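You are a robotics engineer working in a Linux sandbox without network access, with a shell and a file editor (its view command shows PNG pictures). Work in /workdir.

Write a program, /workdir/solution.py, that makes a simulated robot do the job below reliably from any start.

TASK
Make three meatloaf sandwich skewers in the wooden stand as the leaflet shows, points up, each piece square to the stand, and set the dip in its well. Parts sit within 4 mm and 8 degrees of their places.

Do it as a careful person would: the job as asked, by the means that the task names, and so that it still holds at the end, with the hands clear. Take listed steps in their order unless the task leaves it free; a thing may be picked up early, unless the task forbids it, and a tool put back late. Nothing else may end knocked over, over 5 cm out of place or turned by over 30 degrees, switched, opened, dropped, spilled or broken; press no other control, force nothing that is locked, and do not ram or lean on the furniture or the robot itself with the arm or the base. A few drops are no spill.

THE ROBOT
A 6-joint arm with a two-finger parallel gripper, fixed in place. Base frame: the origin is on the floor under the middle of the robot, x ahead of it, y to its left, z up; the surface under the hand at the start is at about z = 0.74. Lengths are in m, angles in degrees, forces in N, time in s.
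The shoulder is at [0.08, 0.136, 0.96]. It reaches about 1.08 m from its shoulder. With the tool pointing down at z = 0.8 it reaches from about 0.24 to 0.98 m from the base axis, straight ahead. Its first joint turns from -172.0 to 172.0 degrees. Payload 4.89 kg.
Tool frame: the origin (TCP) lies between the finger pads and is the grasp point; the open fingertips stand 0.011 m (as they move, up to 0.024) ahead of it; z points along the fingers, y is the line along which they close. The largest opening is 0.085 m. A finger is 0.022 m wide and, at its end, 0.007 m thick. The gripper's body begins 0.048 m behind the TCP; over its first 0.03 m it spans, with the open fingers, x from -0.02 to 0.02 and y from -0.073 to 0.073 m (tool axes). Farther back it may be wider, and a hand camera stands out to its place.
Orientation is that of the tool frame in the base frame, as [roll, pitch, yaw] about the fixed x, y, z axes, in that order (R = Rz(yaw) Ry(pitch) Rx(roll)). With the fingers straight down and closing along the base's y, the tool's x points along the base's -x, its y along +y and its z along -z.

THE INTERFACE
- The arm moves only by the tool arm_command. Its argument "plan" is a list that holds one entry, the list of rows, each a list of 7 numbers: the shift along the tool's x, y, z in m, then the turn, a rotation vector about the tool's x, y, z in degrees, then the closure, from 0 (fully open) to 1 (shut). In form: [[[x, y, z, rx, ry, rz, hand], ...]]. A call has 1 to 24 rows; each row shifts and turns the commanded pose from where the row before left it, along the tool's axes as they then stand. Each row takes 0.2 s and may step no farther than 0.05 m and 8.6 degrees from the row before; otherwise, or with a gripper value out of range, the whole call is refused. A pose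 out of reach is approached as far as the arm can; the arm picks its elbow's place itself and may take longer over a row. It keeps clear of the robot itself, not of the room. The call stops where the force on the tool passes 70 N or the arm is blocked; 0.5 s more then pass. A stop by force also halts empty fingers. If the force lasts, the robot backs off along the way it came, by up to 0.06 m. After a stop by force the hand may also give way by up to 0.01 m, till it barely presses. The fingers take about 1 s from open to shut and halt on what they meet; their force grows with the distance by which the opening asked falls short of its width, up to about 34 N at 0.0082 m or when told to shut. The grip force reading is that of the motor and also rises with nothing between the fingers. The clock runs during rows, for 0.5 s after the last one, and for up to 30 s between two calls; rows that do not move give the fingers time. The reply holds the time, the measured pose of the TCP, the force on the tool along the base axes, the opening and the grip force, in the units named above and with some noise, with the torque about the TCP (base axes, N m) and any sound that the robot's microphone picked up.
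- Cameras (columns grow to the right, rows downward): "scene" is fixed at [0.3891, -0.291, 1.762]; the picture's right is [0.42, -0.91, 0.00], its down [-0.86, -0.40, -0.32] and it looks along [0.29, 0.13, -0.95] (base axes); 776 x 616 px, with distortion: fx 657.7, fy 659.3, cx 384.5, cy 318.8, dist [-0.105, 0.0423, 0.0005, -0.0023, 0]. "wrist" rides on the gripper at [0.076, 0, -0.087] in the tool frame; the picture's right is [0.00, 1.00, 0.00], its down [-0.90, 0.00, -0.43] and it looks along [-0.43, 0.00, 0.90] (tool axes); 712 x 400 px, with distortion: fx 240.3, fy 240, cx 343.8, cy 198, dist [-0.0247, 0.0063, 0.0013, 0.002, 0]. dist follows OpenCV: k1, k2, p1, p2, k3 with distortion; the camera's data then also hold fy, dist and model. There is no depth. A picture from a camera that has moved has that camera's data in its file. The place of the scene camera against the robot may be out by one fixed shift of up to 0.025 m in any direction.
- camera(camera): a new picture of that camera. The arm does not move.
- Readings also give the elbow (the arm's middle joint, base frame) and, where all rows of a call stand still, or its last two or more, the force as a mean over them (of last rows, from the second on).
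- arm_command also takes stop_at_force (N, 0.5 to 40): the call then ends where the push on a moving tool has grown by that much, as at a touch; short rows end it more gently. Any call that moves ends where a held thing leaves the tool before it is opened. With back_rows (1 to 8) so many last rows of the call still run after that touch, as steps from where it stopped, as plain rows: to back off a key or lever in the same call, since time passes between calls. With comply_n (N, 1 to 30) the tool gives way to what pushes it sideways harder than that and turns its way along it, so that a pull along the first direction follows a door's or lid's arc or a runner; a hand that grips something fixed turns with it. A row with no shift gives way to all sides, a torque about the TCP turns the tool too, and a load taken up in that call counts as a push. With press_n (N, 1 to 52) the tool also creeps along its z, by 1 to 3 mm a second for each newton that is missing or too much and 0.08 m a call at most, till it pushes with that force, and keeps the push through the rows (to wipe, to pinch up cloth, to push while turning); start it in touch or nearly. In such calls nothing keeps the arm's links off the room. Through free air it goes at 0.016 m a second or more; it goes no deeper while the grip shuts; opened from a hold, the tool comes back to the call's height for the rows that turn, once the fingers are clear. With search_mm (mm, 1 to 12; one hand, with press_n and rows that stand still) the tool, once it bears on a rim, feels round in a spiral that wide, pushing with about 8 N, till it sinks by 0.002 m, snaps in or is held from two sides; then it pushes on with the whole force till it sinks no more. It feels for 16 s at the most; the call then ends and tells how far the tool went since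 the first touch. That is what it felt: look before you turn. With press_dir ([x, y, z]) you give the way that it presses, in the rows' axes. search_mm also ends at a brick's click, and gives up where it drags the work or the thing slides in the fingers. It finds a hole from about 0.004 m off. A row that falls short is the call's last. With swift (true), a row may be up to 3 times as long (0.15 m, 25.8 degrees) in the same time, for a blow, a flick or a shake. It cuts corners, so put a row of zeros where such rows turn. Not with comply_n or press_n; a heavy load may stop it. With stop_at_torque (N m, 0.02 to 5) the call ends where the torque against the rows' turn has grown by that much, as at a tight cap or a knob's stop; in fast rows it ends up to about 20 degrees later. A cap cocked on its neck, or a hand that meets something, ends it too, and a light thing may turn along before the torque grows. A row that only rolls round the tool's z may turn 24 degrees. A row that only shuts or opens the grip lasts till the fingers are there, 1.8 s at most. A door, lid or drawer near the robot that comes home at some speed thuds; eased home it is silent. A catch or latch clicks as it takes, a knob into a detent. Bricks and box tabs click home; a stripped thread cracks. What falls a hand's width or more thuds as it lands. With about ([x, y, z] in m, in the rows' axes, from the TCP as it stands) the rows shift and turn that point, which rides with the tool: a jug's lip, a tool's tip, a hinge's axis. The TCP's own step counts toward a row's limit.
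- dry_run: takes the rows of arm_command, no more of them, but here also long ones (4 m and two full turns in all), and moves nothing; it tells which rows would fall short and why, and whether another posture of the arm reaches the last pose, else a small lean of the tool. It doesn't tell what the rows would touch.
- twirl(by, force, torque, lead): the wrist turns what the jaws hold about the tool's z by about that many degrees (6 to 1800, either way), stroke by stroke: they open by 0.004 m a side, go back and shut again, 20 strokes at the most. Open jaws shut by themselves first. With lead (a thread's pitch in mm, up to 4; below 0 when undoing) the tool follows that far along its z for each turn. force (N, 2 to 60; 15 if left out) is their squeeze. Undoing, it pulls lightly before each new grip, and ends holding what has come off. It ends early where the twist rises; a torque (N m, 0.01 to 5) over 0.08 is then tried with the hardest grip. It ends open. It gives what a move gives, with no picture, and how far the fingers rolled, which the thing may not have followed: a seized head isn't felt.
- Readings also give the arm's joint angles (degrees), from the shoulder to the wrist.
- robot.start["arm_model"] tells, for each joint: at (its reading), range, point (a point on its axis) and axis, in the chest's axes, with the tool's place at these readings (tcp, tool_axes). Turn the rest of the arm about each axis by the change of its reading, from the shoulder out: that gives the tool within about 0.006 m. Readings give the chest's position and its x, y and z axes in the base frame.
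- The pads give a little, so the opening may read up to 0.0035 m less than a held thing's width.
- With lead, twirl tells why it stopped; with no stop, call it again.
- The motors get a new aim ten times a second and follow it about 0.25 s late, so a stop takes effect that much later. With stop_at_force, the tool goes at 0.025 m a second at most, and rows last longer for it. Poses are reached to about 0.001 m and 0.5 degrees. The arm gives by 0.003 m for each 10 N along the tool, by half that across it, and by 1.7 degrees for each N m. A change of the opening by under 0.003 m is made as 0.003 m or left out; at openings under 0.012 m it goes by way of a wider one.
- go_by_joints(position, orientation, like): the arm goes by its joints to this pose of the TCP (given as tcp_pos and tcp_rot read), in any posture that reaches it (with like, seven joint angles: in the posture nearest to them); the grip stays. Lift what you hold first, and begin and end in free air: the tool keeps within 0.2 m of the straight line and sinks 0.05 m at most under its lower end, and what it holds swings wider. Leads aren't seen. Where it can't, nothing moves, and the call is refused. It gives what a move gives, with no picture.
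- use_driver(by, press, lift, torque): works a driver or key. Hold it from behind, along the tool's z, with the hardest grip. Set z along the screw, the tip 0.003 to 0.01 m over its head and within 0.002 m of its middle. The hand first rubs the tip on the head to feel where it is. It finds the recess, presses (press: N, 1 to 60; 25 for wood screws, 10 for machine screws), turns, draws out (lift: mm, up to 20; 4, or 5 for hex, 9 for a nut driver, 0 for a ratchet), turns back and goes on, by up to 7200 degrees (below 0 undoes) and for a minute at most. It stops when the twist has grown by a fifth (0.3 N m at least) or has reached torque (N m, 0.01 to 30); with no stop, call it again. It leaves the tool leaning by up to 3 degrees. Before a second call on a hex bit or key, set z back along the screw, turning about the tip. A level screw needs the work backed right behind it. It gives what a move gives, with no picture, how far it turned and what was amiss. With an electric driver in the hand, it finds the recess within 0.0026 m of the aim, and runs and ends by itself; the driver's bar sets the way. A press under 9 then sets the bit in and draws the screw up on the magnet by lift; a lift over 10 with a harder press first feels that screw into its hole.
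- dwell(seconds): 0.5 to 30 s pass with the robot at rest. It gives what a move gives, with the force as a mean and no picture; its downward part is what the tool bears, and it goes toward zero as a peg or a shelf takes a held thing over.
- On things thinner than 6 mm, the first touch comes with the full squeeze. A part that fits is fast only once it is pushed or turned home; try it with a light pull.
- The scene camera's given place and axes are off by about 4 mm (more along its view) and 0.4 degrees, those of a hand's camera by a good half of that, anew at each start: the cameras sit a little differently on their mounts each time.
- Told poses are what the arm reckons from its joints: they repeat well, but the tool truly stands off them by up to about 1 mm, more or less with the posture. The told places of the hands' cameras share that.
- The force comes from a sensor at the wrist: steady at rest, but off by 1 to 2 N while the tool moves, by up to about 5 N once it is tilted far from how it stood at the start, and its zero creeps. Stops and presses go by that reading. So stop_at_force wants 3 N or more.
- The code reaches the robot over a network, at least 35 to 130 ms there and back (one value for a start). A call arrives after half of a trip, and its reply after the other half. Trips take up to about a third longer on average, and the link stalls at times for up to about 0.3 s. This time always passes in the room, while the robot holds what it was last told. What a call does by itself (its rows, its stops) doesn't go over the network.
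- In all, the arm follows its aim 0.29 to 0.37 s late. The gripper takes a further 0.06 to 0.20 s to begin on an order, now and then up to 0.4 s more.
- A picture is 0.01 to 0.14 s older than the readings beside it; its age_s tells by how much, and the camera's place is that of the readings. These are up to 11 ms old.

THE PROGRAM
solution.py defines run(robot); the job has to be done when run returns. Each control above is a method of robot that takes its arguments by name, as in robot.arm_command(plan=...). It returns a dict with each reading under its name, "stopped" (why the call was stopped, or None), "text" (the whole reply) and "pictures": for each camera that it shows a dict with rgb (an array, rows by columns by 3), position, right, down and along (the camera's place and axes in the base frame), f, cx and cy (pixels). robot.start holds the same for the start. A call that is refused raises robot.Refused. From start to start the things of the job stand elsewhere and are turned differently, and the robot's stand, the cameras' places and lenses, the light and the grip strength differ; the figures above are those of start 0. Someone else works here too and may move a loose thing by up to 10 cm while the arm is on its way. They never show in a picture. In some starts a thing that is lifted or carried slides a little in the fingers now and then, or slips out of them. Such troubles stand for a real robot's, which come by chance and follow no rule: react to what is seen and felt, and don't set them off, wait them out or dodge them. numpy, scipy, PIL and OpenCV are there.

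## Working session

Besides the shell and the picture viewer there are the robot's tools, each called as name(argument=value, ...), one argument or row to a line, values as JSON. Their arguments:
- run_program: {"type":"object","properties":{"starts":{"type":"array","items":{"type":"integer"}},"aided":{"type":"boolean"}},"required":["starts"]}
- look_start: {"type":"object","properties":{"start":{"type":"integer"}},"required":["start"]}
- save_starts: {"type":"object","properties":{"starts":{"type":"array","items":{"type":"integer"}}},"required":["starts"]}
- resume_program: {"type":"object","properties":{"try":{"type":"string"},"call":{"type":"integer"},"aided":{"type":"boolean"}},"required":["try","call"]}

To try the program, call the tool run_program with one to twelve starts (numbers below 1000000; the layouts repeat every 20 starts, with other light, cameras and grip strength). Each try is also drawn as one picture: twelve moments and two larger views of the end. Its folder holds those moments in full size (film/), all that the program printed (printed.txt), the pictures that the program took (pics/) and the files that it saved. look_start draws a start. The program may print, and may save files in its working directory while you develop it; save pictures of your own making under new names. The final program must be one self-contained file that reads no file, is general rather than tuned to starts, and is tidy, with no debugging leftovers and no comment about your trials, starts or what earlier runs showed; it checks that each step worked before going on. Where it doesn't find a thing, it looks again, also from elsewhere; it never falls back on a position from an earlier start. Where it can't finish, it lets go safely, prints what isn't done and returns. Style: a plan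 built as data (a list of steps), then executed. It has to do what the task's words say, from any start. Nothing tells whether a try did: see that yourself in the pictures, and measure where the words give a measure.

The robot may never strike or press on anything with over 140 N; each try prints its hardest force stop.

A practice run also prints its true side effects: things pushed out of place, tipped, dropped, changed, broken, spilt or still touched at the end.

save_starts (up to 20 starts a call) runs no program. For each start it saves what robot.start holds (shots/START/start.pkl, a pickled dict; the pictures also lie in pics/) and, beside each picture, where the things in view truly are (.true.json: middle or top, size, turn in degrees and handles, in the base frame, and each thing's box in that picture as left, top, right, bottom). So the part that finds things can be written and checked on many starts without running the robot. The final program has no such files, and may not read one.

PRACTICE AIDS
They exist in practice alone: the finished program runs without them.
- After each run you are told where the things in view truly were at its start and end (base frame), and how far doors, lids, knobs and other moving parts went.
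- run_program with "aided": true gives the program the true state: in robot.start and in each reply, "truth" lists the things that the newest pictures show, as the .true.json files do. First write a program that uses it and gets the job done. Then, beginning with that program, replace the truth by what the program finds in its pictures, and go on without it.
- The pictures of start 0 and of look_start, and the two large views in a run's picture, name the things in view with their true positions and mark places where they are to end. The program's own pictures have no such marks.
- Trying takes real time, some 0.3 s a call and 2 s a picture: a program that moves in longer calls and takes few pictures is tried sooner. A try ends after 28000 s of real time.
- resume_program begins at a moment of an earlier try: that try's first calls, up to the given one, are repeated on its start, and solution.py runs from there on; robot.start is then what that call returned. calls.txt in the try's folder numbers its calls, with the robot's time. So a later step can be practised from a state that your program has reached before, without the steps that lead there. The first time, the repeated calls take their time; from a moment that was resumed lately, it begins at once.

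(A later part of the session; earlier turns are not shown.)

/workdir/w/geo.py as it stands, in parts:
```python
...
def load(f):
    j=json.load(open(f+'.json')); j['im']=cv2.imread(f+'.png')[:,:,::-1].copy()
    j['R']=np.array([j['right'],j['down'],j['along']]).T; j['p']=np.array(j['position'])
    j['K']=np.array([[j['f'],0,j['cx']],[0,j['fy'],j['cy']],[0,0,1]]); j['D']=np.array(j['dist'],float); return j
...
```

run_program(
  starts=[120,121,122,123,124,125,126,127,128,129],
)

```text
start 120: the program ran to its end; ended at 983 s after 742 calls; force stops 0; side effects: none; picture: runs/033_start120/film.png
truly, at the start (base frame, m): dip pot middle [0.753, -0.241, 0.771], turned 58.0 degrees; toast square middle [0.554, -0.021, 0.759], turned 154.0 degrees; toast square middle [0.564, 0.123, 0.759], turned 98.0 degrees; steel skewer middle [0.76, -0.031, 0.804], turned -90.0 degrees; meatloaf square middle [0.567, -0.383, 0.76], turned 43.0 degrees; tomato slice middle [0.501, -0.298, 0.757], turned -113.0 degrees; toast square middle [0.778, 0.036, 0.759], turned -39.0 degrees; toast square middle [0.68, 0.237, 0.759], turned -94.0 degrees; steel skewer middle [0.76, -0.076, 0.804], turned -90.0 degrees; meatloaf square middle [0.564, -0.106, 0.76], turned 68.0 degrees; cheese square middle [0.778, -0.449, 0.757], turned -13.0 degrees; toast square middle [0.648, 0.132, 0.759], turned 5.0 degrees; toast square middle [0.775, 0.201, 0.759], turned -30.0 degrees; steel skewer middle [0.76, -0.121, 0.804], turned -90.0 degrees; meatloaf square middle [0.668, -0.494, 0.748], turned 48.0 degrees; cucumber slice middle [0.707, -0.318, 0.757], turned -122.0 degrees
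truly, at the end (base frame, m): dip pot middle [0.661, -0.212, 0.775], turned -26.0 degrees; toast square middle [0.66, 0.008, 0.823], turned 90.0 degrees; toast square middle [0.661, -0.138, 0.783], turned -180.0 degrees; steel skewer middle [0.66, 0.007, 0.808], turned -90.0 degrees; meatloaf square middle [0.66, -0.136, 0.798], turned 90.0 degrees; tomato slice middle [0.66, 0.007, 0.811], turned -34.0 degrees; toast square middle [0.661, -0.136, 0.823], turned -90.0 degrees; toast square middle [0.66, -0.064, 0.783], turned 180.0 degrees; steel skewer middle [0.66, -0.065, 0.808], turned -90.0 degrees; meatloaf square middle [0.66, 0.007, 0.798], turned 0.0 degrees; cheese square middle [0.66, -0.065, 0.811], turned -90.0 degrees; toast square middle [0.66, 0.006, 0.783], turned 91.0 degrees; toast square middle [0.66, -0.064, 0.823], turned -90.0 degrees; steel skewer middle [0.66, -0.137, 0.808], turned -90.0 degrees; meatloaf square middle [0.66, -0.064, 0.798], turned 0.0 degrees; cucumber slice middle [0.661, -0.137, 0.811], turned -38.0 degrees
thread toast on skewer 3 as layer 1: the toast is not where it was
The three skewers and the dip are in the stand.

start 121: the program ran to its end; ended at 934 s after 706 calls; force stops 0; side effects: none; picture: runs/033_start121/film.png
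truly, at the start (base frame, m): dip pot middle [0.527, -0.193, 0.771], turned 61.0 degrees; toast square middle [0.761, 0.02, 0.759], turned 96.0 degrees; toast square middle [0.552, 0.237, 0.759], turned 91.0 degrees; steel skewer middle [0.76, -0.031, 0.804], turned -90.0 degrees; meatloaf square middle [0.496, -0.352, 0.76], turned 91.0 degrees; tomato slice middle [0.683, -0.413, 0.757], turned 7.0 degrees; toast square middle [0.549, 0.036, 0.759], turned -150.0 degrees; toast square middle [0.639, 0.256, 0.756], turned 152.0 degrees; steel skewer middle [0.76, -0.076, 0.804], turned -90.0 degrees; meatloaf square middle [0.79, -0.487, 0.748], turned -8.0 degrees; cheese square middle [0.598, -0.503, 0.745], turned -85.0 degrees; toast square middle [0.807, 0.159, 0.757], turned 132.0 degrees; toast square middle [0.728, 0.221, 0.759], turned 155.0 degrees; steel skewer middle [0.76, -0.121, 0.804], turned -90.0 degrees; meatloaf square middle [0.784, -0.378, 0.76], turned 145.0 degrees; cucumber slice middle [0.51, -0.459, 0.755], turned -114.0 degrees
truly, at the end (base frame, m): dip pot middle [0.527, -0.193, 0.771], turned 61.0 degrees; toast square middle [0.761, 0.02, 0.759], turned 96.0 degrees; toast square middle [0.66, 0.007, 0.783], turned 180.0 degrees; steel skewer middle [0.66, 0.007, 0.808], turned -90.0 degrees; meatloaf square middle [0.66, 0.008, 0.798], turned -180.0 degrees; tomato slice middle [0.66, 0.008, 0.811], turned -81.0 degrees; toast square middle [0.66, -0.135, 0.783], turned -91.0 degrees; toast square middle [0.639, 0.256, 0.756], turned 152.0 degrees; steel skewer middle [0.66, -0.065, 0.808], turned -90.0 degrees; meatloaf square middle [0.661, -0.136, 0.798], turned 1.0 degrees; cheese square middle [0.66, -0.064, 0.811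], turned 0.0 degrees; toast square middle [0.807, 0.159, 0.757], turned 132.0 degrees; toast square middle [0.66, -0.065, 0.783], turned 91.0 degrees; steel skewer middle [0.66, -0.137, 0.808], turned -90.0 degrees; meatloaf square middle [0.659, -0.065, 0.798], turned 90.0 degrees; cucumber slice middle [0.66, -0.137, 0.811], turned -120.0 degrees
thread toast on skewer 1 as layer 4: the toast is not where it was
thread toast on skewer 1 as layer 4: the toast is not where it was
thread toast on skewer 1 as layer 4: the toast is not where it was
thread toast on skewer 1 as layer 4: the toast is not where it was
thread toast on skewer 1 as layer 4: the toast is not where it was
thread toast on skewer 1 as layer 4: the toast is not where it was
thread toast on skewer 1 as layer 4: the toast is not where it was
thread toast on skewer 1 as layer 4: the toast is not where it was
Not done: thread toast on skewer 1 as layer 4; thread toast on skewer 2 as layer 4; thread toast on skewer 3 as layer 4; set the dip in its well; see that skewer 1 is still complete; see that skewer 2 is still complete; see that skewer 3 is still complete; take the hand away

start 122: the program ran to its end; ended at 963 s after 724 calls; force stops 0; side effects: none; picture: runs/033_start122/film.png
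truly, at the start (base frame, m): dip pot middle [0.546, -0.591, 0.759], turned 45.0 degrees; toast square middle [0.557, 0.005, 0.759], turned 98.0 degrees; toast square middle [0.503, -0.121, 0.759], turned -21.0 degrees; steel skewer middle [0.71, -0.131, 0.804], turned -90.0 degrees; meatloaf square middle [0.515, -0.319, 0.76], turned 112.0 degrees; tomato slice middle [0.641, -0.655, 0.745], turned -159.0 degrees; toast square middle [0.67, 0.026, 0.759], turned 107.0 degrees; toast square middle [0.582, 0.071, 0.759], turned 100.0 degrees; steel skewer middle [0.71, -0.176, 0.804], turned -90.0 degrees; meatloaf square middle [0.588, -0.448, 0.76], turned 26.0 degrees; cheese square middle [0.744, -0.513, 0.757], turned -84.0 degrees; toast square middle [0.492, 0.087, 0.759], turned 6.0 degrees; toast square middle [0.636, 0.148, 0.758], turned -112.0 degrees; steel skewer middle [0.71, -0.221, 0.804], turned -90.0 degrees; meatloaf square middle [0.446, -0.515, 0.76], turned -56.0 degrees; cucumber slice middle [0.534, -0.522, 0.757], turned -175.0 degrees
truly, at the end (base frame, m): dip pot middle [0.61, -0.312, 0.775], turned 120.0 degrees; toast square middle [0.61, -0.237, 0.823], turned 90.0 degrees; toast square middle [0.609, -0.236, 0.783], turned -90.0 degrees; steel skewer middle [0.609, -0.094, 0.808], turned -89.0 degrees; meatloaf square middle [0.611, -0.093, 0.798], turned 180.0 degrees; tomato slice middle [0.61, -0.093, 0.811], turned 115.0 degrees; toast square middle [0.61, -0.165, 0.783], turned 180.0 degrees; toast square middle [0.61, -0.165, 0.823], turned 90.0 degrees; steel skewer middle [0.609, -0.166, 0.808], turned -89.0 degrees; meatloaf square middle [0.61, -0.165, 0.798], turned 90.0 degrees; cheese square middle [0.611,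 -0.165, 0.811], turned 1.0 degrees; toast square middle [0.611, -0.092, 0.783], turned 90.0 degrees; toast square middle [0.61, -0.093, 0.823], turned -90.0 degrees; steel skewer middle [0.61, -0.236, 0.808], turned -90.0 degrees; meatloaf square middle [0.61, -0.236, 0.798], turned -1.0 degrees; cucumber slice middle [0.61, -0.236, 0.811], turned 140.0 degrees
The three skewers and the dip are in the stand.

start 123: the program ran to its end; ended at 888 s after 699 calls; force stops 0; side effects: none; picture: runs/033_start123/film.png
truly, at the start (base frame, m): dip pot middle [0.462, -0.287, 0.771], turned -169.0 degrees; toast square middle [0.511, -0.01, 0.759], turned 78.0 degrees; toast square middle [0.501, 0.199, 0.758], turned 33.0 degrees; steel skewer middle [0.71, -0.082, 0.804], turned -90.0 degrees; meatloaf square middle [0.454, -0.376, 0.76], turned 43.0 degrees; tomato slice middle [0.527, -0.406, 0.757], turned -75.0 degrees; toast square middle [0.695, -0.005, 0.759], turned 165.0 degrees; toast square middle [0.597, 0.114, 0.759], turned -127.0 degrees; steel skewer middle [0.71, -0.127, 0.804], turned -90.0 degrees; meatloaf square middle [0.722, -0.498, 0.76], turned -44.0 degrees; cheese square middle [0.499, -0.52, 0.753], turned -141.0 degrees; toast square middle [0.715, 0.194, 0.759], turned 164.0 degrees; toast square middle [0.76, 0.103, 0.756], turned -83.0 degrees; steel skewer middle [0.71, -0.172, 0.804], turned -90.0 degrees; meatloaf square middle [0.498, -0.183, 0.76], turned 27.0 degrees; cucumber slice middle [0.59, -0.565, 0.745], turned -140.0 degrees
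truly, at the end (base frame, m): dip pot middle [0.61, -0.263, 0.775], turned -95.0 degrees; toast square middle [0.61, -0.115, 0.783], turned 0.0 degrees; toast square middle [0.61, -0.187, 0.823], turned 90.0 degrees; steel skewer middle [0.61, -0.043, 0.808], turned -90.0 degrees; meatloaf square middle [0.61, -0.186, 0.798], turned 90.0 degrees; tomato slice middle [0.61, -0.044, 0.811], turned -162.0 degrees; toast square middle [0.61, -0.187, 0.783], turned 90.0 degrees; toast square middle [0.61, -0.115, 0.823], turned 180.0 degrees; steel skewer middle [0.61, -0.115, 0.808], turned -90.0 degrees; meatloaf square middle [0.609, -0.114, 0.798], turned -90.0 degrees; cheese square middle [0.61, -0.115, 0.811], turned -90.0 degrees; toast square middle [0.61, -0.044, 0.823], turned 90.0 degrees; toast square middle [0.611, -0.043, 0.783], turned 0.0 degrees; steel skewer middle [0.61, -0.187, 0.808], turned -90.0 degrees; meatloaf square middle [0.61, -0.043, 0.798], turned 90.0 degrees; cucumber slice middle [0.61, -0.187, 0.811], turned 139.0 degrees
The three skewers and the dip are in the stand.

start 124: the program ran to its end; ended at 1259 s after 1000 calls; force stops 0; side effects: sk under2 broken; picture: runs/033_start124/film.png
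truly, at the start (base frame, m): dip pot middle [0.465, -0.169, 0.771], turned -136.0 degrees; toast square middle [0.467, 0.184, 0.759], turned 10.0 degrees; toast square middle [0.436, 0.265, 0.759], turned 63.0 degrees; steel skewer middle [0.66, 0.019, 0.804], turned -90.0 degrees; meatloaf square middle [0.426, -0.094, 0.76], turned 67.0 degrees; tomato slice middle [0.576, -0.413, 0.754], turned 71.0 degrees; toast square middle [0.598, 0.138, 0.759], turned 68.0 degrees; toast square middle [0.55, 0.288, 0.759], turned -167.0 degrees; steel skewer middle [0.66, -0.026, 0.804], turned -90.0 degrees; meatloaf square middle [0.449, -0.392, 0.76], turned 178.0 degrees; cheese square middle [0.675, -0.398, 0.757], turned -41.0 degrees; toast square middle [0.458, 0.083, 0.759], turned -36.0 degrees; toast square middle [0.673, 0.176, 0.759], turned 57.0 degrees; steel skewer middle [0.66, -0.071, 0.804], turned -90.0 degrees; meatloaf square middle [0.678, -0.216, 0.76], turned 90.0 degrees; cucumber slice middle [0.474, -0.26, 0.757], turned -135.0 degrees
truly, at the end (base frame, m): dip pot middle [0.465, -0.169, 0.771], turned -136.0 degrees; toast square middle [0.561, 0.058, 0.783], turned 88.0 degrees; toast square middle [0.559, -0.087, 0.783], turned 1.0 degrees; steel skewer middle [0.56, 0.058, 0.808], turned -90.0 degrees; meatloaf square middle [0.56, -0.087, 0.798], turned 0.0 degrees; tomato slice middle [0.56, 0.057, 0.811], turned -27.0 degrees; toast square middle [0.598, 0.138, 0.759], turned 68.0 degrees; toast square middle [0.56, -0.015, 0.783], turned -89.0 degrees; steel skewer middle [0.561, -0.014, 0.808], turned -90.0 degrees; meatloaf square middle [0.56, -0.014, 0.798], turned 91.0 degrees; cheese square middle [0.56, -0.014, 0.811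], turned -90.0 degrees; toast square middle [0.46, 0.088, 0.759], turned -36.0 degrees; toast square middle [0.559, 0.058, 0.823], turned 0.0 degrees; steel skewer middle [0.56, -0.087, 0.808], turned -91.0 degrees; meatloaf square middle [0.56, 0.057, 0.798], turned 0.0 degrees; cucumber slice middle [0.56, -0.086, 0.811], turned 151.0 degrees
thread tomato on skewer 1 as layer 3: the tomato slipped out of the fingers
thread toast on skewer 2 as layer 4: the toast slipped out of the fingers
thread toast on skewer 2 as layer 4: the toast slipped out of the fingers
thread toast on skewer 2 as layer 4: the toast slipped out of the fingers
thread toast on skewer 2 as layer 4: the toast slipped out of the fingers
thread toast on skewer 2 as layer 4: the toast slipped out of the fingers
thread toast on skewer 2 as layer 4: the toast slipped out of the fingers
thread toast on skewer 2 as layer 4: the toast slipped out of the fingers
thread toast on skewer 2 as layer 4: the toast slipped out of the fingers
Not done: thread toast on skewer 2 as layer 4; thread toast on skewer 3 as layer 4; set the dip in its well; see that skewer 1 is still complete; see that skewer 2 is still complete; see that skewer 3 is still complete; take the hand away

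start 125: the program ran to its end; ended at 934 s after 747 calls; force stops 0; side effects: none; picture: runs/033_start125/film.png
truly, at the start (base frame, m): dip pot middle [0.476, -0.105, 0.771], turned 97.0 degrees; toast square middle [0.508, 0.305, 0.756], turned -18.0 degrees; toast square middle [0.576, 0.288, 0.759], turned 178.0 degrees; steel skewer middle [0.71, 0.019, 0.804], turned -90.0 degrees; meatloaf square middle [0.461, -0.213, 0.76], turned 110.0 degrees; tomato slice middle [0.482, -0.29, 0.757], turned 118.0 degrees; toast square middle [0.602, 0.208, 0.759], turned -97.0 degrees; toast square middle [0.715, 0.07, 0.759], turned 20.0 degrees; steel skewer middle [0.71, -0.026, 0.804], turned -90.0 degrees; meatloaf square middle [0.588, -0.285, 0.76], turned -170.0 degrees; cheese square middle [0.486, -0.395, 0.757], turned -137.0 degrees; toast square middle [0.702, 0.167, 0.759], turned -162.0 degrees; toast square middle [0.652, 0.284, 0.759], turned 159.0 degrees; steel skewer middle [0.71, -0.071, 0.804], turned -90.0 degrees; meatloaf square middle [0.704, -0.227, 0.76], turned -72.0 degrees; cucumber slice middle [0.489, -0.476, 0.745], turned -130.0 degrees
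truly, at the end (base frame, m): dip pot middle [0.61, -0.164, 0.775], turned 12.0 degrees; toast square middle [0.61, -0.087, 0.823], turned 0.0 degrees; toast square middle [0.61, 0.058, 0.783], turned 90.0 degrees; steel skewer middle [0.61, 0.057, 0.808], turned -90.0 degrees; meatloaf square middle [0.61, -0.088, 0.798], turned -180.0 degrees; tomato slice middle [0.61, 0.057, 0.811], turned -162.0 degrees; toast square middle [0.61, -0.016, 0.783], turned -180.0 degrees; toast square middle [0.61, -0.015, 0.823], turned 0.0 degrees; steel skewer middle [0.61, -0.015, 0.808], turned -90.0 degrees; meatloaf square middle [0.61, 0.058, 0.798], turned -90.0 degrees; cheese square middle [0.61, -0.015, 0.811], turned -90.0 degrees; toast square middle [0.611, -0.087, 0.783], turned -90.0 degrees; toast square middle [0.61, 0.058, 0.823], turned 90.0 degrees; steel skewer middle [0.61, -0.087, 0.808], turned -101.0 degrees; meatloaf square middle [0.61, -0.015, 0.798], turned 0.0 degrees; cucumber slice middle [0.611, -0.087, 0.811], turned -46.0 degrees
thread meatloaf on skewer 1 as layer 2: the meatloaf slipped out of the fingers
The three skewers and the dip are in the stand.

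start 126: the program ran to its end; ended at 1061 s after 784 calls; force stops 0; side effects: none; picture: runs/033_start126/film.png
truly, at the start (base frame, m): dip pot middle [0.556, -0.277, 0.771], turned -56.0 degrees; toast square middle [0.548, -0.037, 0.759], turned 7.0 degrees; toast square middle [0.557, 0.095, 0.759], turned -88.0 degrees; steel skewer middle [0.76, -0.131, 0.804], turned -90.0 degrees; meatloaf square middle [0.796, -0.583, 0.754], turned -139.0 degrees; tomato slice middle [0.709, -0.44, 0.757], turned -31.0 degrees; toast square middle [0.812, 0.077, 0.756], turned 125.0 degrees; toast square middle [0.765, -0.071, 0.759], turned -174.0 degrees; steel skewer middle [0.76, -0.176, 0.804], turned -90.0 degrees; meatloaf square middle [0.609, -0.603, 0.748], turned 146.0 degrees; cheese square middle [0.699, -0.607, 0.745], turned -14.0 degrees; toast square middle [0.74, 0.152, 0.757], turned 98.0 degrees; toast square middle [0.655, 0.083, 0.759], turned -80.0 degrees; steel skewer middle [0.76, -0.221, 0.804], turned -90.0 degrees; meatloaf square middle [0.764, -0.339, 0.76], turned -127.0 degrees; cucumber slice middle [0.537, -0.527, 0.757], turned 170.0 degrees
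truly, at the end (base frame, m): dip pot middle [0.66, -0.313, 0.775], turned -135.0 degrees; toast square middle [0.66, -0.164, 0.783], turned 90.0 degrees; toast square middle [0.661, -0.092, 0.783], turned -1.0 degrees; steel skewer middle [0.66, -0.093, 0.808], turned -90.0 degrees; meatloaf square middle [0.66, -0.237, 0.798], turned -90.0 degrees; tomato slice middle [0.66, -0.092, 0.811], turned 54.0 degrees; toast square middle [0.661, -0.092, 0.823], turned -180.0 degrees; toast square middle [0.66, -0.165, 0.823], turned -180.0 degrees; steel skewer middle [0.66, -0.165, 0.808], turned -90.0 degrees; meatloaf square middle [0.66, -0.093, 0.798], turned 90.0 degrees; cheese square middle [0.661, -0.166, 0.811], turned -90.0 degrees; toast square middle [0.66, -0.237, 0.823], turned 90.0 degrees; toast square middle [0.661, -0.237, 0.783], turned 90.0 degrees; steel skewer middle [0.661, -0.236, 0.808], turned -90.0 degrees; meatloaf square middle [0.66, -0.164, 0.798], turned -180.0 degrees; cucumber slice middle [0.66, -0.236, 0.811], turned -100.0 degrees
thread toast on skewer 2 as layer 1: the toast is not where it was
thread toast on skewer 3 as layer 1: the toast slipped out of the fingers
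The three skewers and the dip are in the stand.

start 127: the program ran to its end; ended at 876 s after 722 calls; force stops 0; side effects: none; picture: runs/033_start127/film.png
truly, at the start (base frame, m): dip pot middle [0.595, -0.354, 0.771], turned -91.0 degrees; toast square middle [0.601, 0.069, 0.759], turned 66.0 degrees; toast square middle [0.618, 0.256, 0.759], turned 75.0 degrees; steel skewer middle [0.81, 0.018, 0.804], turned -90.0 degrees; meatloaf square middle [0.826, -0.156, 0.76], turned 48.0 degrees; tomato slice middle [0.618, -0.165, 0.757], turned 91.0 degrees; toast square middle [0.633, 0.143, 0.759], turned -16.0 degrees; toast square middle [0.841, 0.286, 0.759], turned 69.0 degrees; steel skewer middle [0.81, -0.027, 0.804], turned -90.0 degrees; meatloaf square middle [0.586, -0.099, 0.76], turned -15.0 degrees; cheese square middle [0.674, -0.267, 0.757], turned -19.0 degrees; toast square middle [0.761, 0.203, 0.759], turned -164.0 degrees; toast square middle [0.821, 0.098, 0.759], turned -165.0 degrees; steel skewer middle [0.81, -0.072, 0.804], turned -90.0 degrees; meatloaf square middle [0.823, -0.314, 0.76], turned -15.0 degrees; cucumber slice middle [0.725, -0.455, 0.745], turned 94.0 degrees
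truly, at the end (base frame, m): dip pot middle [0.709, -0.164, 0.775], turned -174.0 degrees; toast square middle [0.71, -0.014, 0.823], turned 0.0 degrees; toast square middle [0.71, -0.014, 0.783], turned 0.0 degrees; steel skewer middle [0.709, 0.057, 0.808], turned -91.0 degrees; meatloaf square middle [0.709, -0.087, 0.798], turned 0.0 degrees; tomato slice middle [0.71, 0.058, 0.811], turned 5.0 degrees; toast square middle [0.709, 0.057, 0.783], turned -90.0 degrees; toast square middle [0.71, 0.057, 0.823], turned 0.0 degrees; steel skewer middle [0.71, -0.015, 0.808], turned -90.0 degrees; meatloaf square middle [0.71, -0.014, 0.798], turned -90.0 degrees; cheese square middle [0.71, -0.015, 0.811], turned -90.0 degrees; toast square middle [0.711, -0.087, 0.783], turned -90.0 degrees; toast square middle [0.71, -0.087, 0.823], turned -180.0 degrees; steel skewer middle [0.71, -0.087, 0.808], turned -90.0 degrees; meatloaf square middle [0.71, 0.057, 0.798], turned -90.0 degrees; cucumber slice middle [0.71, -0.086, 0.811], turned 13.0 degrees
thread toast on skewer 2 as layer 4: the toast is not where it was
The three skewers and the dip are in the stand.

start 128: the program ran to its end; ended at 927 s after 729 calls; force stops 0; side effects: none; picture: runs/033_start128/film.png
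truly, at the start (base frame, m): dip pot middle [0.522, -0.228, 0.771], turned -84.0 degrees; toast square middle [0.764, 0.112, 0.755], turned -25.0 degrees; toast square middle [0.507, 0.095, 0.759], turned -88.0 degrees; steel skewer middle [0.71, -0.131, 0.804], turned -90.0 degrees; meatloaf square middle [0.593, -0.434, 0.76], turned -17.0 degrees; tomato slice middle [0.708, -0.428, 0.757], turned -146.0 degrees; toast square middle [0.505, -0.037, 0.759], turned 94.0 degrees; toast square middle [0.6, 0.062, 0.759], turned 26.0 degrees; steel skewer middle [0.71, -0.176, 0.804], turned -90.0 degrees; meatloaf square middle [0.474, -0.296, 0.76], turned 64.0 degrees; cheese square middle [0.701, -0.651, 0.745], turned 153.0 degrees; toast square middle [0.652, -0.012, 0.759], turned 177.0 degrees; toast square middle [0.689, -0.086, 0.759], turned 87.0 degrees; steel skewer middle [0.71, -0.221, 0.804], turned -90.0 degrees; meatloaf square middle [0.532, -0.573, 0.755], turned -30.0 degrees; cucumber slice middle [0.704, -0.51, 0.757], turned -91.0 degrees
truly, at the end (base frame, m): dip pot middle [0.609, -0.314, 0.775], turned -169.0 degrees; toast square middle [0.61, -0.237, 0.783], turned -90.0 degrees; toast square middle [0.61, -0.093, 0.783], turned 0.0 degrees; steel skewer middle [0.61, -0.093, 0.808], turned -90.0 degrees; meatloaf square middle [0.61, -0.093, 0.798], turned -90.0 degrees; tomato slice middle [0.611, -0.093, 0.811], turned 126.0 degrees; toast square middle [0.61, -0.165, 0.783], turned 180.0 degrees; toast square middle [0.61, -0.093, 0.823], turned 90.0 degrees; steel skewer middle [0.609, -0.166, 0.808], turned -90.0 degrees; meatloaf square middle [0.61, -0.165, 0.798], turned 0.0 degrees; cheese square middle [0.61, -0.165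, 0.811], turned 90.0 degrees; toast square middle [0.61, -0.165, 0.823], turned 180.0 degrees; toast square middle [0.61, -0.237, 0.823], turned 180.0 degrees; steel skewer middle [0.61, -0.236, 0.808], turned -90.0 degrees; meatloaf square middle [0.61, -0.237, 0.798], turned -90.0 degrees; cucumber slice middle [0.609, -0.237, 0.811], turned -173.0 degrees
The three skewers and the dip are in the stand.

start 129: the program ran to its end; ended at 987 s after 759 calls; force stops 0; side effects: none; picture: runs/033_start129/film.png
truly, at the start (base frame, m): dip pot middle [0.56, -0.111, 0.771], turned -20.0 degrees; toast square middle [0.548, 0.05, 0.759], turned -161.0 degrees; toast square middle [0.767, 0.082, 0.759], turned -166.0 degrees; steel skewer middle [0.76, -0.031, 0.804], turned -90.0 degrees; meatloaf square middle [0.577, -0.323, 0.76], turned 25.0 degrees; tomato slice middle [0.575, -0.533, 0.745], turned -11.0 degrees; toast square middle [0.645, 0.113, 0.759], turned -94.0 degrees; toast square middle [0.57, -0.023, 0.759], turned 162.0 degrees; steel skewer middle [0.76, -0.076, 0.804], turned -90.0 degrees; meatloaf square middle [0.755, -0.195, 0.76], turned 66.0 degrees; cheese square middle [0.756, -0.52, 0.745], turned -140.0 degrees; toast square middle [0.661, 0.199, 0.759], turned -178.0 degrees; toast square middle [0.795, 0.176, 0.759], turned -50.0 degrees; steel skewer middle [0.76, -0.121, 0.804], turned -90.0 degrees; meatloaf square middle [0.671, -0.298, 0.76], turned 72.0 degrees; cucumber slice middle [0.501, -0.406, 0.757], turned 1.0 degrees
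truly, at the end (base frame, m): dip pot middle [0.659, -0.213, 0.775], turned 62.0 degrees; toast square middle [0.66, -0.064, 0.823], turned -90.0 degrees; toast square middle [0.66, -0.137, 0.783], turned -89.0 degrees; steel skewer middle [0.66, 0.008, 0.808], turned -90.0 degrees; meatloaf square middle [0.66, 0.008, 0.798], turned 89.0 degrees; tomato slice middle [0.661, 0.008, 0.811], turned 64.0 degrees; toast square middle [0.66, -0.064, 0.783], turned 179.0 degrees; toast square middle [0.66, 0.008, 0.823], turned 90.0 degrees; steel skewer middle [0.66, -0.065, 0.808], turned -90.0 degrees; meatloaf square middle [0.661, -0.064, 0.798], turned 90.0 degrees; cheese square middle [0.66, -0.065, 0.811], turned -90.0 degrees; toast square middle [0.66, 0.007, 0.783], turned -90.0 degrees; toast square middle [0.66, -0.136, 0.823], turned 0.0 degrees; steel skewer middle [0.659, -0.136, 0.808], turned -90.0 degrees; meatloaf square middle [0.66, -0.137, 0.798], turned 1.0 degrees; cucumber slice middle [0.659, -0.135, 0.811], turned -75.0 degrees
thread meatloaf on skewer 3 as layer 2: the meatloaf is not where it was
thread cheese on skewer 2 as layer 3: the cheese slipped out of the fingers
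The three skewers and the dip are in the stand.
```

```bash
cd /workdir && cat src/e_hand.py | sed -n 95,297p; cat w/replay.py | head -70
```

```text
        inner = [between(start, end, k / count) for k in range(1, count)]
        poses = [start, *((drawn_in(*pose), pose[1]) for pose in inner), end]
        if count > 200 or max(np.linalg.norm(b[0] - a[0]) for a, b in zip(poses, poses[1:])) < 0.049:
            return poses
        count += 1 + count // 4


class Hand:
    """Moves the tool to poses in the base frame and keeps track of the commanded pose and of what is held."""

    def __init__(self, robot, obstacles):
        self.robot = robot
        self.obstacles = obstacles
        self.reading = robot.start
        self.position, self.axes = self.measured()
        self.opening = FULL_OPENING
        self.mount = np.zeros(6)
        self.strength = WEAKEST
        self.load = None            # what is held, as a Block in the tool frame

    def measured(self):
        axes = Rotation.from_euler("xyz", self.reading["tcp_rot"], degrees=True).as_matrix()
        return np.array(self.reading["tcp_pos"], float), axes

    def command(self, rows, **options):
        """Run rows with the present opening; gives the reason if something stopped the arm."""
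        closure = float(np.clip(1 - self.opening / FULL_OPENING, 0, 1))
        try:
            self.reading = self.robot.arm_command(plan=[[[*map(float, row), closure] for row in rows]], **options)
        except self.robot.Refused as refusal:
            raise Trouble(f"the robot refused a move ({refusal})") from refusal
        stopped = self.reading["stopped"]
        if stopped:
            self.position, self.axes = self.measured()
            dbg('stopped', stopped[:60], self.reading['force'], self.position, self.reading['width'], self.reading['finger_force'])
        return stopped

    def move(self, position, axes=None, step=0.045, force=None):
        """Go to a pose; with a force, stop at a touch.  Tells whether the pose was reached."""
        end = np.array(position, float), self.axes if axes is None else axes
        options = {} if force is None else {"stop_at_force": force}
        for _ in range(8):
            poses = route((self.position, self.axes), end, step)[:24]
            rows = [[*(a[1].T @ (b[0] - a[0])), *Rotation.from_matrix(a[1].T @ b[1]).as_rotvec(degrees=True)]
                    for a, b in zip(poses, poses[1:])]
            stopped = self.command(rows + [STILL], **options)
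            on_track = not stopped and np.linalg.norm(self.measured()[0] - poses[-1][0]) < 0.004
            self.position, self.axes = between(poses[-1], self.measured(), 0.3 if on_track else 1.0)
            self.mind_load()
            if on_track and poses[-1] is end:
                return True
            if stopped and "left the tool" not in stopped:
                break
        if force is None:
            raise Trouble(f"the arm did not get there ({stopped or 'out of reach'})")
        return False

    def shift(self, way, step=0.012, force=None):
        return self.move(drawn_in(self.position + way, self.axes), step=step, force=force)

    def carry(self, position, axes):
        """Go to a pose.  A skewer hangs far enough to catch on things if it slides, so it is taken there in hops.

        Gives how far it has slid; the hand has risen by as much.
        """
        if self.load is None or self.load.kind is not SKEWER or abs(self.slant) > 10:
            self.move(position, axes)
            return 0.0
        slid = 0.0
        for spot, tool_axes in route((self.position, self.axes), (position, axes), HOP)[1:]:
            slid += self.make_up_for_slide()
            self.move(spot + UP * slid, tool_axes)
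        return slid + self.make_up_for_slide()

    def make_up_for_slide(self):
        """Look at the held skewer's point and rise by as much as it has slid; gives that length."""
        slide = sight_point(self.look(), self.to_base(self.load))
        dbg('point', None if slide is None else round(slide * 1000, 1), round(float(sight_point.wedge.max()), 2))
        if slide is None or slide < 0.003:
            return 0.0
        self.load.top = self.load.point(z=-slide)
        self.shift(UP * slide)
        return slide

    def set_opening(self, opening):
        self.opening = float(np.clip(opening, 0.0, FULL_OPENING))
        self.command([STILL] * 2)

    def close_on(self, kind):
        """Close for a light hold; tells whether the opening then suits such a thing."""
        for grip in kind.grips:
            if grip != kind.grips[0]:
                self.set_opening(kind.width + 0.004)        # the jaws make no small changes
            self.set_opening(grip + 2 * kind.ease * (1 - WEAKEST / self.strength))
            self.command([STILL])
            dbg('grip', kind.name, round(self.opening * 1000, 1), self.reading['width'], self.reading['finger_force'], self.reading['force'])
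            if self.reading["finger_force"] > FIRM:
                break
        self.strength = max(self.strength, self.reading["finger_force"])
        return max(kind.width - 0.005, kind.width / 2) < self.reading["width"] < kind.width + 0.003

    @property
    def feels_load(self):
        return self.reading["width"] > self.opening + 0.0006 and self.reading["finger_force"] > FIRM

    def feels_anything(self):
        """Whether the fingers meet any resistance; so small a force takes several readings to tell from noise."""
        for _ in range(4):
            if self.reading["finger_force"] > FIRM / 4:
                return True
            self.command([STILL])
        return False

    def mind_load(self):
        """Notice the loss of what is held; where the fingers do not feel it clearly, look for it."""
        if self.load is not None and not self.feels_load and (self.load.kind is SKEWER or self.sight_load() is None):
            name, self.load = self.load.kind.name, None
            raise Trouble(f"the {name} slipped out of the fingers")

    def hold(self, thing):
        """Note a thing as held: the pads have centred it and turned it square to themselves."""
        self.load = self.to_tool(thing)
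        self.load = Block.of(thing.kind, self.load.top * [1, 0, 1], turn("y", 180.0 + self.slant))

    def release(self, opening):
        self.load = None
        self.set_opening(opening)

    def is_hidden(self, thing):
        """Whether the top of a thing is turned away from the camera or has something known in front of it."""
        sight = np.linspace(thing.top, self.position + self.axes @ CAMERA, 40)
        higher = [block for block in self.obstacles() if block.top[2] > thing.top[2] + 0.003]
        return (unit(sight[-1] - sight[0]) @ thing.axes[:, 2] < 0.35
                or any(block.distance(sight[1:]).min() < 0.004 for block in higher))

    def sight_load(self):
        """How far a picture puts the held thing from its noted place, in the tool frame; None if it is not seen.

        One that is hidden can only be felt.
        """
        held = self.to_base(self.load)
        if self.is_hidden(held):
            return np.zeros(3) if self.feels_anything() else None
        top = sight_top(self.look(), held, 0.010)
        dbg('load', held.kind.name, self.load.top * 1000, None if top is None else self.measured()[1].T @ (top - held.top) * 1000, self.reading['finger_force'])
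        return None if top is None else self.measured()[1].T @ (top - held.top)

    def sees_load(self):
        """Whether the thing just gripped is seen near its noted place, which is then corrected."""
        off = self.sight_load()
        if off is None or np.linalg.norm(off) > 0.004:
            return False
        self.load.top = self.load.top + off
        return True

    def load_stays(self):
        """Whether the held thing is still between the pads.  One that seems nearer to the camera has slid down."""
        off = self.sight_load()
        if off is None or abs(off[1]) > 0.002 or not -0.0025 < off[0] < 0.007:
            return False
        if off[0] > 0.0015:
            sight = self.load.top + off - CAMERA
            off = off - sight * off[0] / sight[0]
        self.load.top = self.load.top + off
        return True

    def check_load(self):
        if not self.load_stays():
            raise Trouble(f"the {self.load.kind.name} has shifted in the fingers")

    @property
    def slant(self):
        """How far the held thing is turned about the closing axis from standing upright under the hand."""
        return float(np.degrees(np.arctan2(-self.load.axes[0, 2], -self.load.axes[2, 2])))

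    def outline(self):
        """Points on the hand and on what it holds, in the tool frame."""
        points = hand_points(self.opening)
        return points if self.load is None else np.vstack([points, self.load.surface()])

    def to_tool(self, block):
        position, axes = self.measured()
        return Block(axes.T @ (block.top - position), axes.T @ block.axes, block.size, block.is_round, block.kind)

    def to_base(self, block):
        position, axes = self.measured()
        return Block(position + axes @ block.top, axes @ block.axes, block.size, block.is_round, block.kind)

    def pose_for(self, top, axes):
        """The tool pose that gives the held thing this pose."""
        tool_axes = axes @ self.load.axes.T
        return top - tool_axes @ self.load.top, tool_axes

    def look(self):
        position, axes = self.measured()
        picture = self.robot.camera(camera="wrist")["pictures"]["wrist"]
        boxes = hand_boxes(self.reading["width"])[:-3]
        return View(picture, self.mount, [position + box_points(*box) @ axes.T for box in boxes])

    def look_past_load(self):
        return self.look().without([] if self.load is None else [self.to_base(self.load)])


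import pickle,glob,json,cv2,numpy as np
from data import picture
class Replay:
    class Refused(Exception): pass
    def __init__(s,run):
        d=pickle.load(open(run+'/log.pkl','rb')); s.start=d['start']; s.log=d['log']; s.i=0; s.extra=d['extra']
        fs=sorted(glob.glob(run+'/pics/*_wrist.png'),key=lambda f:int(f.split('/')[-1].split('_')[0]))
        cams=[i for i,l in enumerate(s.log) if l[0]=='camera' and l[1]['camera']=='wrist']
        s.file=dict(zip(cams,fs[len(fs)-len(cams):]))
    def reply(s,i):
        r=dict(s.log[i][2])
        if i in s.file: r['pictures']={'wrist':picture(s.file[i])}
        return r
    def reading(s,i):
        return next((s.log[j][2] for j in range(i,-1,-1) if 'tcp_pos' in s.log[j][2]),s.start)
    def view(s,i,sol,mount=np.zeros(6)):
        h=sol.Hand(s,list); h.reading=s.reading(i); h.mount=mount; s.i=i; return h.look()
    def camera(s,**k):
        while s.log[s.i][0]!='camera': s.i+=1
        s.i+=1; return s.reply(s.i-1)
    def arm_command(s,**k):
        assert s.log[s.i][0]=='arm_command',(s.i,s.log[s.i][0])
        s.i+=1; return s.reply(s.i-1)
```

```bash
cd /workdir && tail -n 45 runs/033_start121/calls.txt | cut -c1-140; ls runs/033_start121/pics | tail -n 24 | tr '\n' ' '; echo; tail -n 50 runs/033_start124/calls.txt | cut -c1-140; grep -n "def lies_as_known" -A28 src/d_things.py
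```

```text
662 867.5 s arm_command
663 867.6 s camera
664 873.6 s arm_command
665 873.6 s camera
666 877.2 s arm_command
667 877.3 s camera
668 878.9 s arm_command
669 878.9 s camera
670 880.9 s arm_command
671 881.0 s camera
672 884.6 s arm_command
673 884.6 s camera
674 888.4 s arm_command
675 888.4 s camera
676 889.8 s arm_command
677 889.8 s camera
678 891.2 s arm_command
679 891.3 s camera
680 896.4 s arm_command
681 896.4 s camera
682 900.0 s arm_command
683 900.1 s camera
684 901.8 s arm_command
685 901.9 s camera
686 904.0 s arm_command
687 904.0 s camera
688 907.7 s arm_command
689 907.7 s camera
690 911.2 s arm_command
691 911.2 s camera
692 912.7 s arm_command
693 912.8 s camera
694 914.2 s arm_command
695 914.2 s camera
696 919.1 s arm_command
697 919.1 s camera
698 922.7 s arm_command
699 922.8 s camera
700 924.4 s arm_command
701 924.5 s camera
702 926.5 s arm_command
703 926.5 s camera
704 929.9 s arm_command
705 930.0 s camera
706 933.9 s arm_command
736_wrist.json 736_wrist.png 738_wrist.json 738_wrist.png 741_wrist.json 741_wrist.png 743_wrist.json 743_wrist.png 745_wrist.json 745_wrist.png 747_wrist.json 747_wrist.png 749_wrist.json 749_wrist.png 751_wrist.json 751_wrist.png 753_wrist.json 753_wrist.png 755_wrist.json 755_wrist.png 757_wrist.json 757_wrist.png 759_wrist.json 759_wrist.png 
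951 1194.7 s camera
952 1196.6 s arm_command
953 1196.7 s camera
954 1198.6 s arm_command
955 1198.7 s camera
956 1200.6 s arm_command
957 1200.6 s camera
958 1207.3 s arm_command
959 1209.0 s arm_command
960 1209.1 s camera
961 1210.5 s arm_command
962 1210.5 s camera
963 1211.9 s arm_command
964 1211.9 s camera
965 1213.9 s arm_command
966 1213.9 s camera
967 1215.9 s arm_command
968 1216.0 s camera
969 1217.8 s arm_command
970 1219.7 s arm_command
971 1221.3 s arm_command
972 1221.3 s camera
973 1223.1 s arm_command
974 1226.8 s arm_command
975 1228.3 s arm_command
976 1229.3 s arm_command
977 1230.6 s arm_command
978 1231.9 s arm_command
979 1232.8 s arm_command
980 1232.9 s camera
981 1234.5 s arm_command
982 1234.5 s camera
983 1236.7 s arm_command
984 1238.6 s arm_command
985 1238.7 s camera
986 1240.6 s arm_command
987 1240.7 s camera
988 1242.6 s arm_command
989 1242.7 s camera
990 1244.8 s arm_command
991 1244.8 s camera
992 1246.5 s arm_command
993 1246.6 s camera
994 1248.5 s arm_command
995 1248.6 s camera
996 1250.5 s arm_command
997 1250.6 s camera
998 1252.5 s arm_command
999 1252.5 s camera
1000 1258.6 s arm_command
267:def lies_as_known(view, thing):
268-    """Whether a view shows a thing where it is thought to be, and turned that way."""
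269-    top = sight_top(view, thing, 0.004)
270-    dbg('lies_as_known', None if top is None else (thing.local(top) * 1000, thing.kind is DIP or edge_support([view], thing.kind, top[None], thing.axes[None])))
271-    if top is None or np.linalg.norm(top - thing.top) > 0.0025:
272-        return False
273-    return thing.is_round or edge_support([view], thing.kind, top[None], thing.axes[None])[0] > 0.25
274-
275-
276-def fit_stacked(views, kind, top, cast):
277-    """The pose of a level piece on a skewer, with its top near a point; None if there is no such piece."""
278-    def score(rows):
279-        return edge_support(views, kind, rows[:, :3], level_axes(rows[:, 3]))
280-
281-    yaws = [0.0] if kind.is_round else np.arange(-45.0, 45.0, 3.0)
282-    points = plane_grid(top, (0.0036, 0.0036), 0.0012).reshape(-1, 3)
283-    rows = np.array([(*point, yaw) for point in points for yaw in yaws])
284-    row, support = climb(score, rows[score(rows).argmax()], (0.0006, 0.0006, 0.0006, 0.0 if kind.is_round else 1.5))
285-    colour = max((face_look(view, row[:3])[0] for view in views), key=saturation)
286-    dbg('fit_stacked', kind.name, (row[:3] - top) * 1000, row[3], round(support, 2), colour, round(hue_miss(colour, kind, cast), 2))
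287-    is_there = support > 0.3 + 44 * flat_distance(row, top)     # the farther off its skewer, the clearer it has to show
288-    return Block.of(kind, row[:3], turn("z", row[3])) if is_there and looks_like(colour, kind, cast) else None
```

```bash
cd /workdir && python3 - <<'E'
import cv2,glob,numpy as np,json
def fs(r): return sorted(glob.glob(f'runs/{r}/pics/*_wrist.png'),key=lambda f:int(f.split('/')[-1].split('_')[0]))
a=fs('033_start121')[-8:]
b=fs('033_start124')[-14:]
def mont(l,out,cols):
    ims=[]
    for f in l:
        im=cv2.imread(f); j=json.load(open(f[:-3]+'json'))
        cv2.putText(im,f.split('/')[-1][:4]+' '+str(np.round(j['position'],3)),(5,20),0,0.7,(0,0,255),2); ims.append(cv2.resize(im,None,fx=0.7,fy=0.7,interpolation=cv2.INTER_AREA))
    while len(ims)%cols: ims.append(ims[0]*0)
    cv2.imwrite(out,np.vstack([np.hstack(ims[i:i+cols]) for i in range(0,len(ims),cols)]))
mont(a[-6:],'w/m0.png',3); mont(b[:9],'w/m1.png',3)
E
```

```text
(no output)
```

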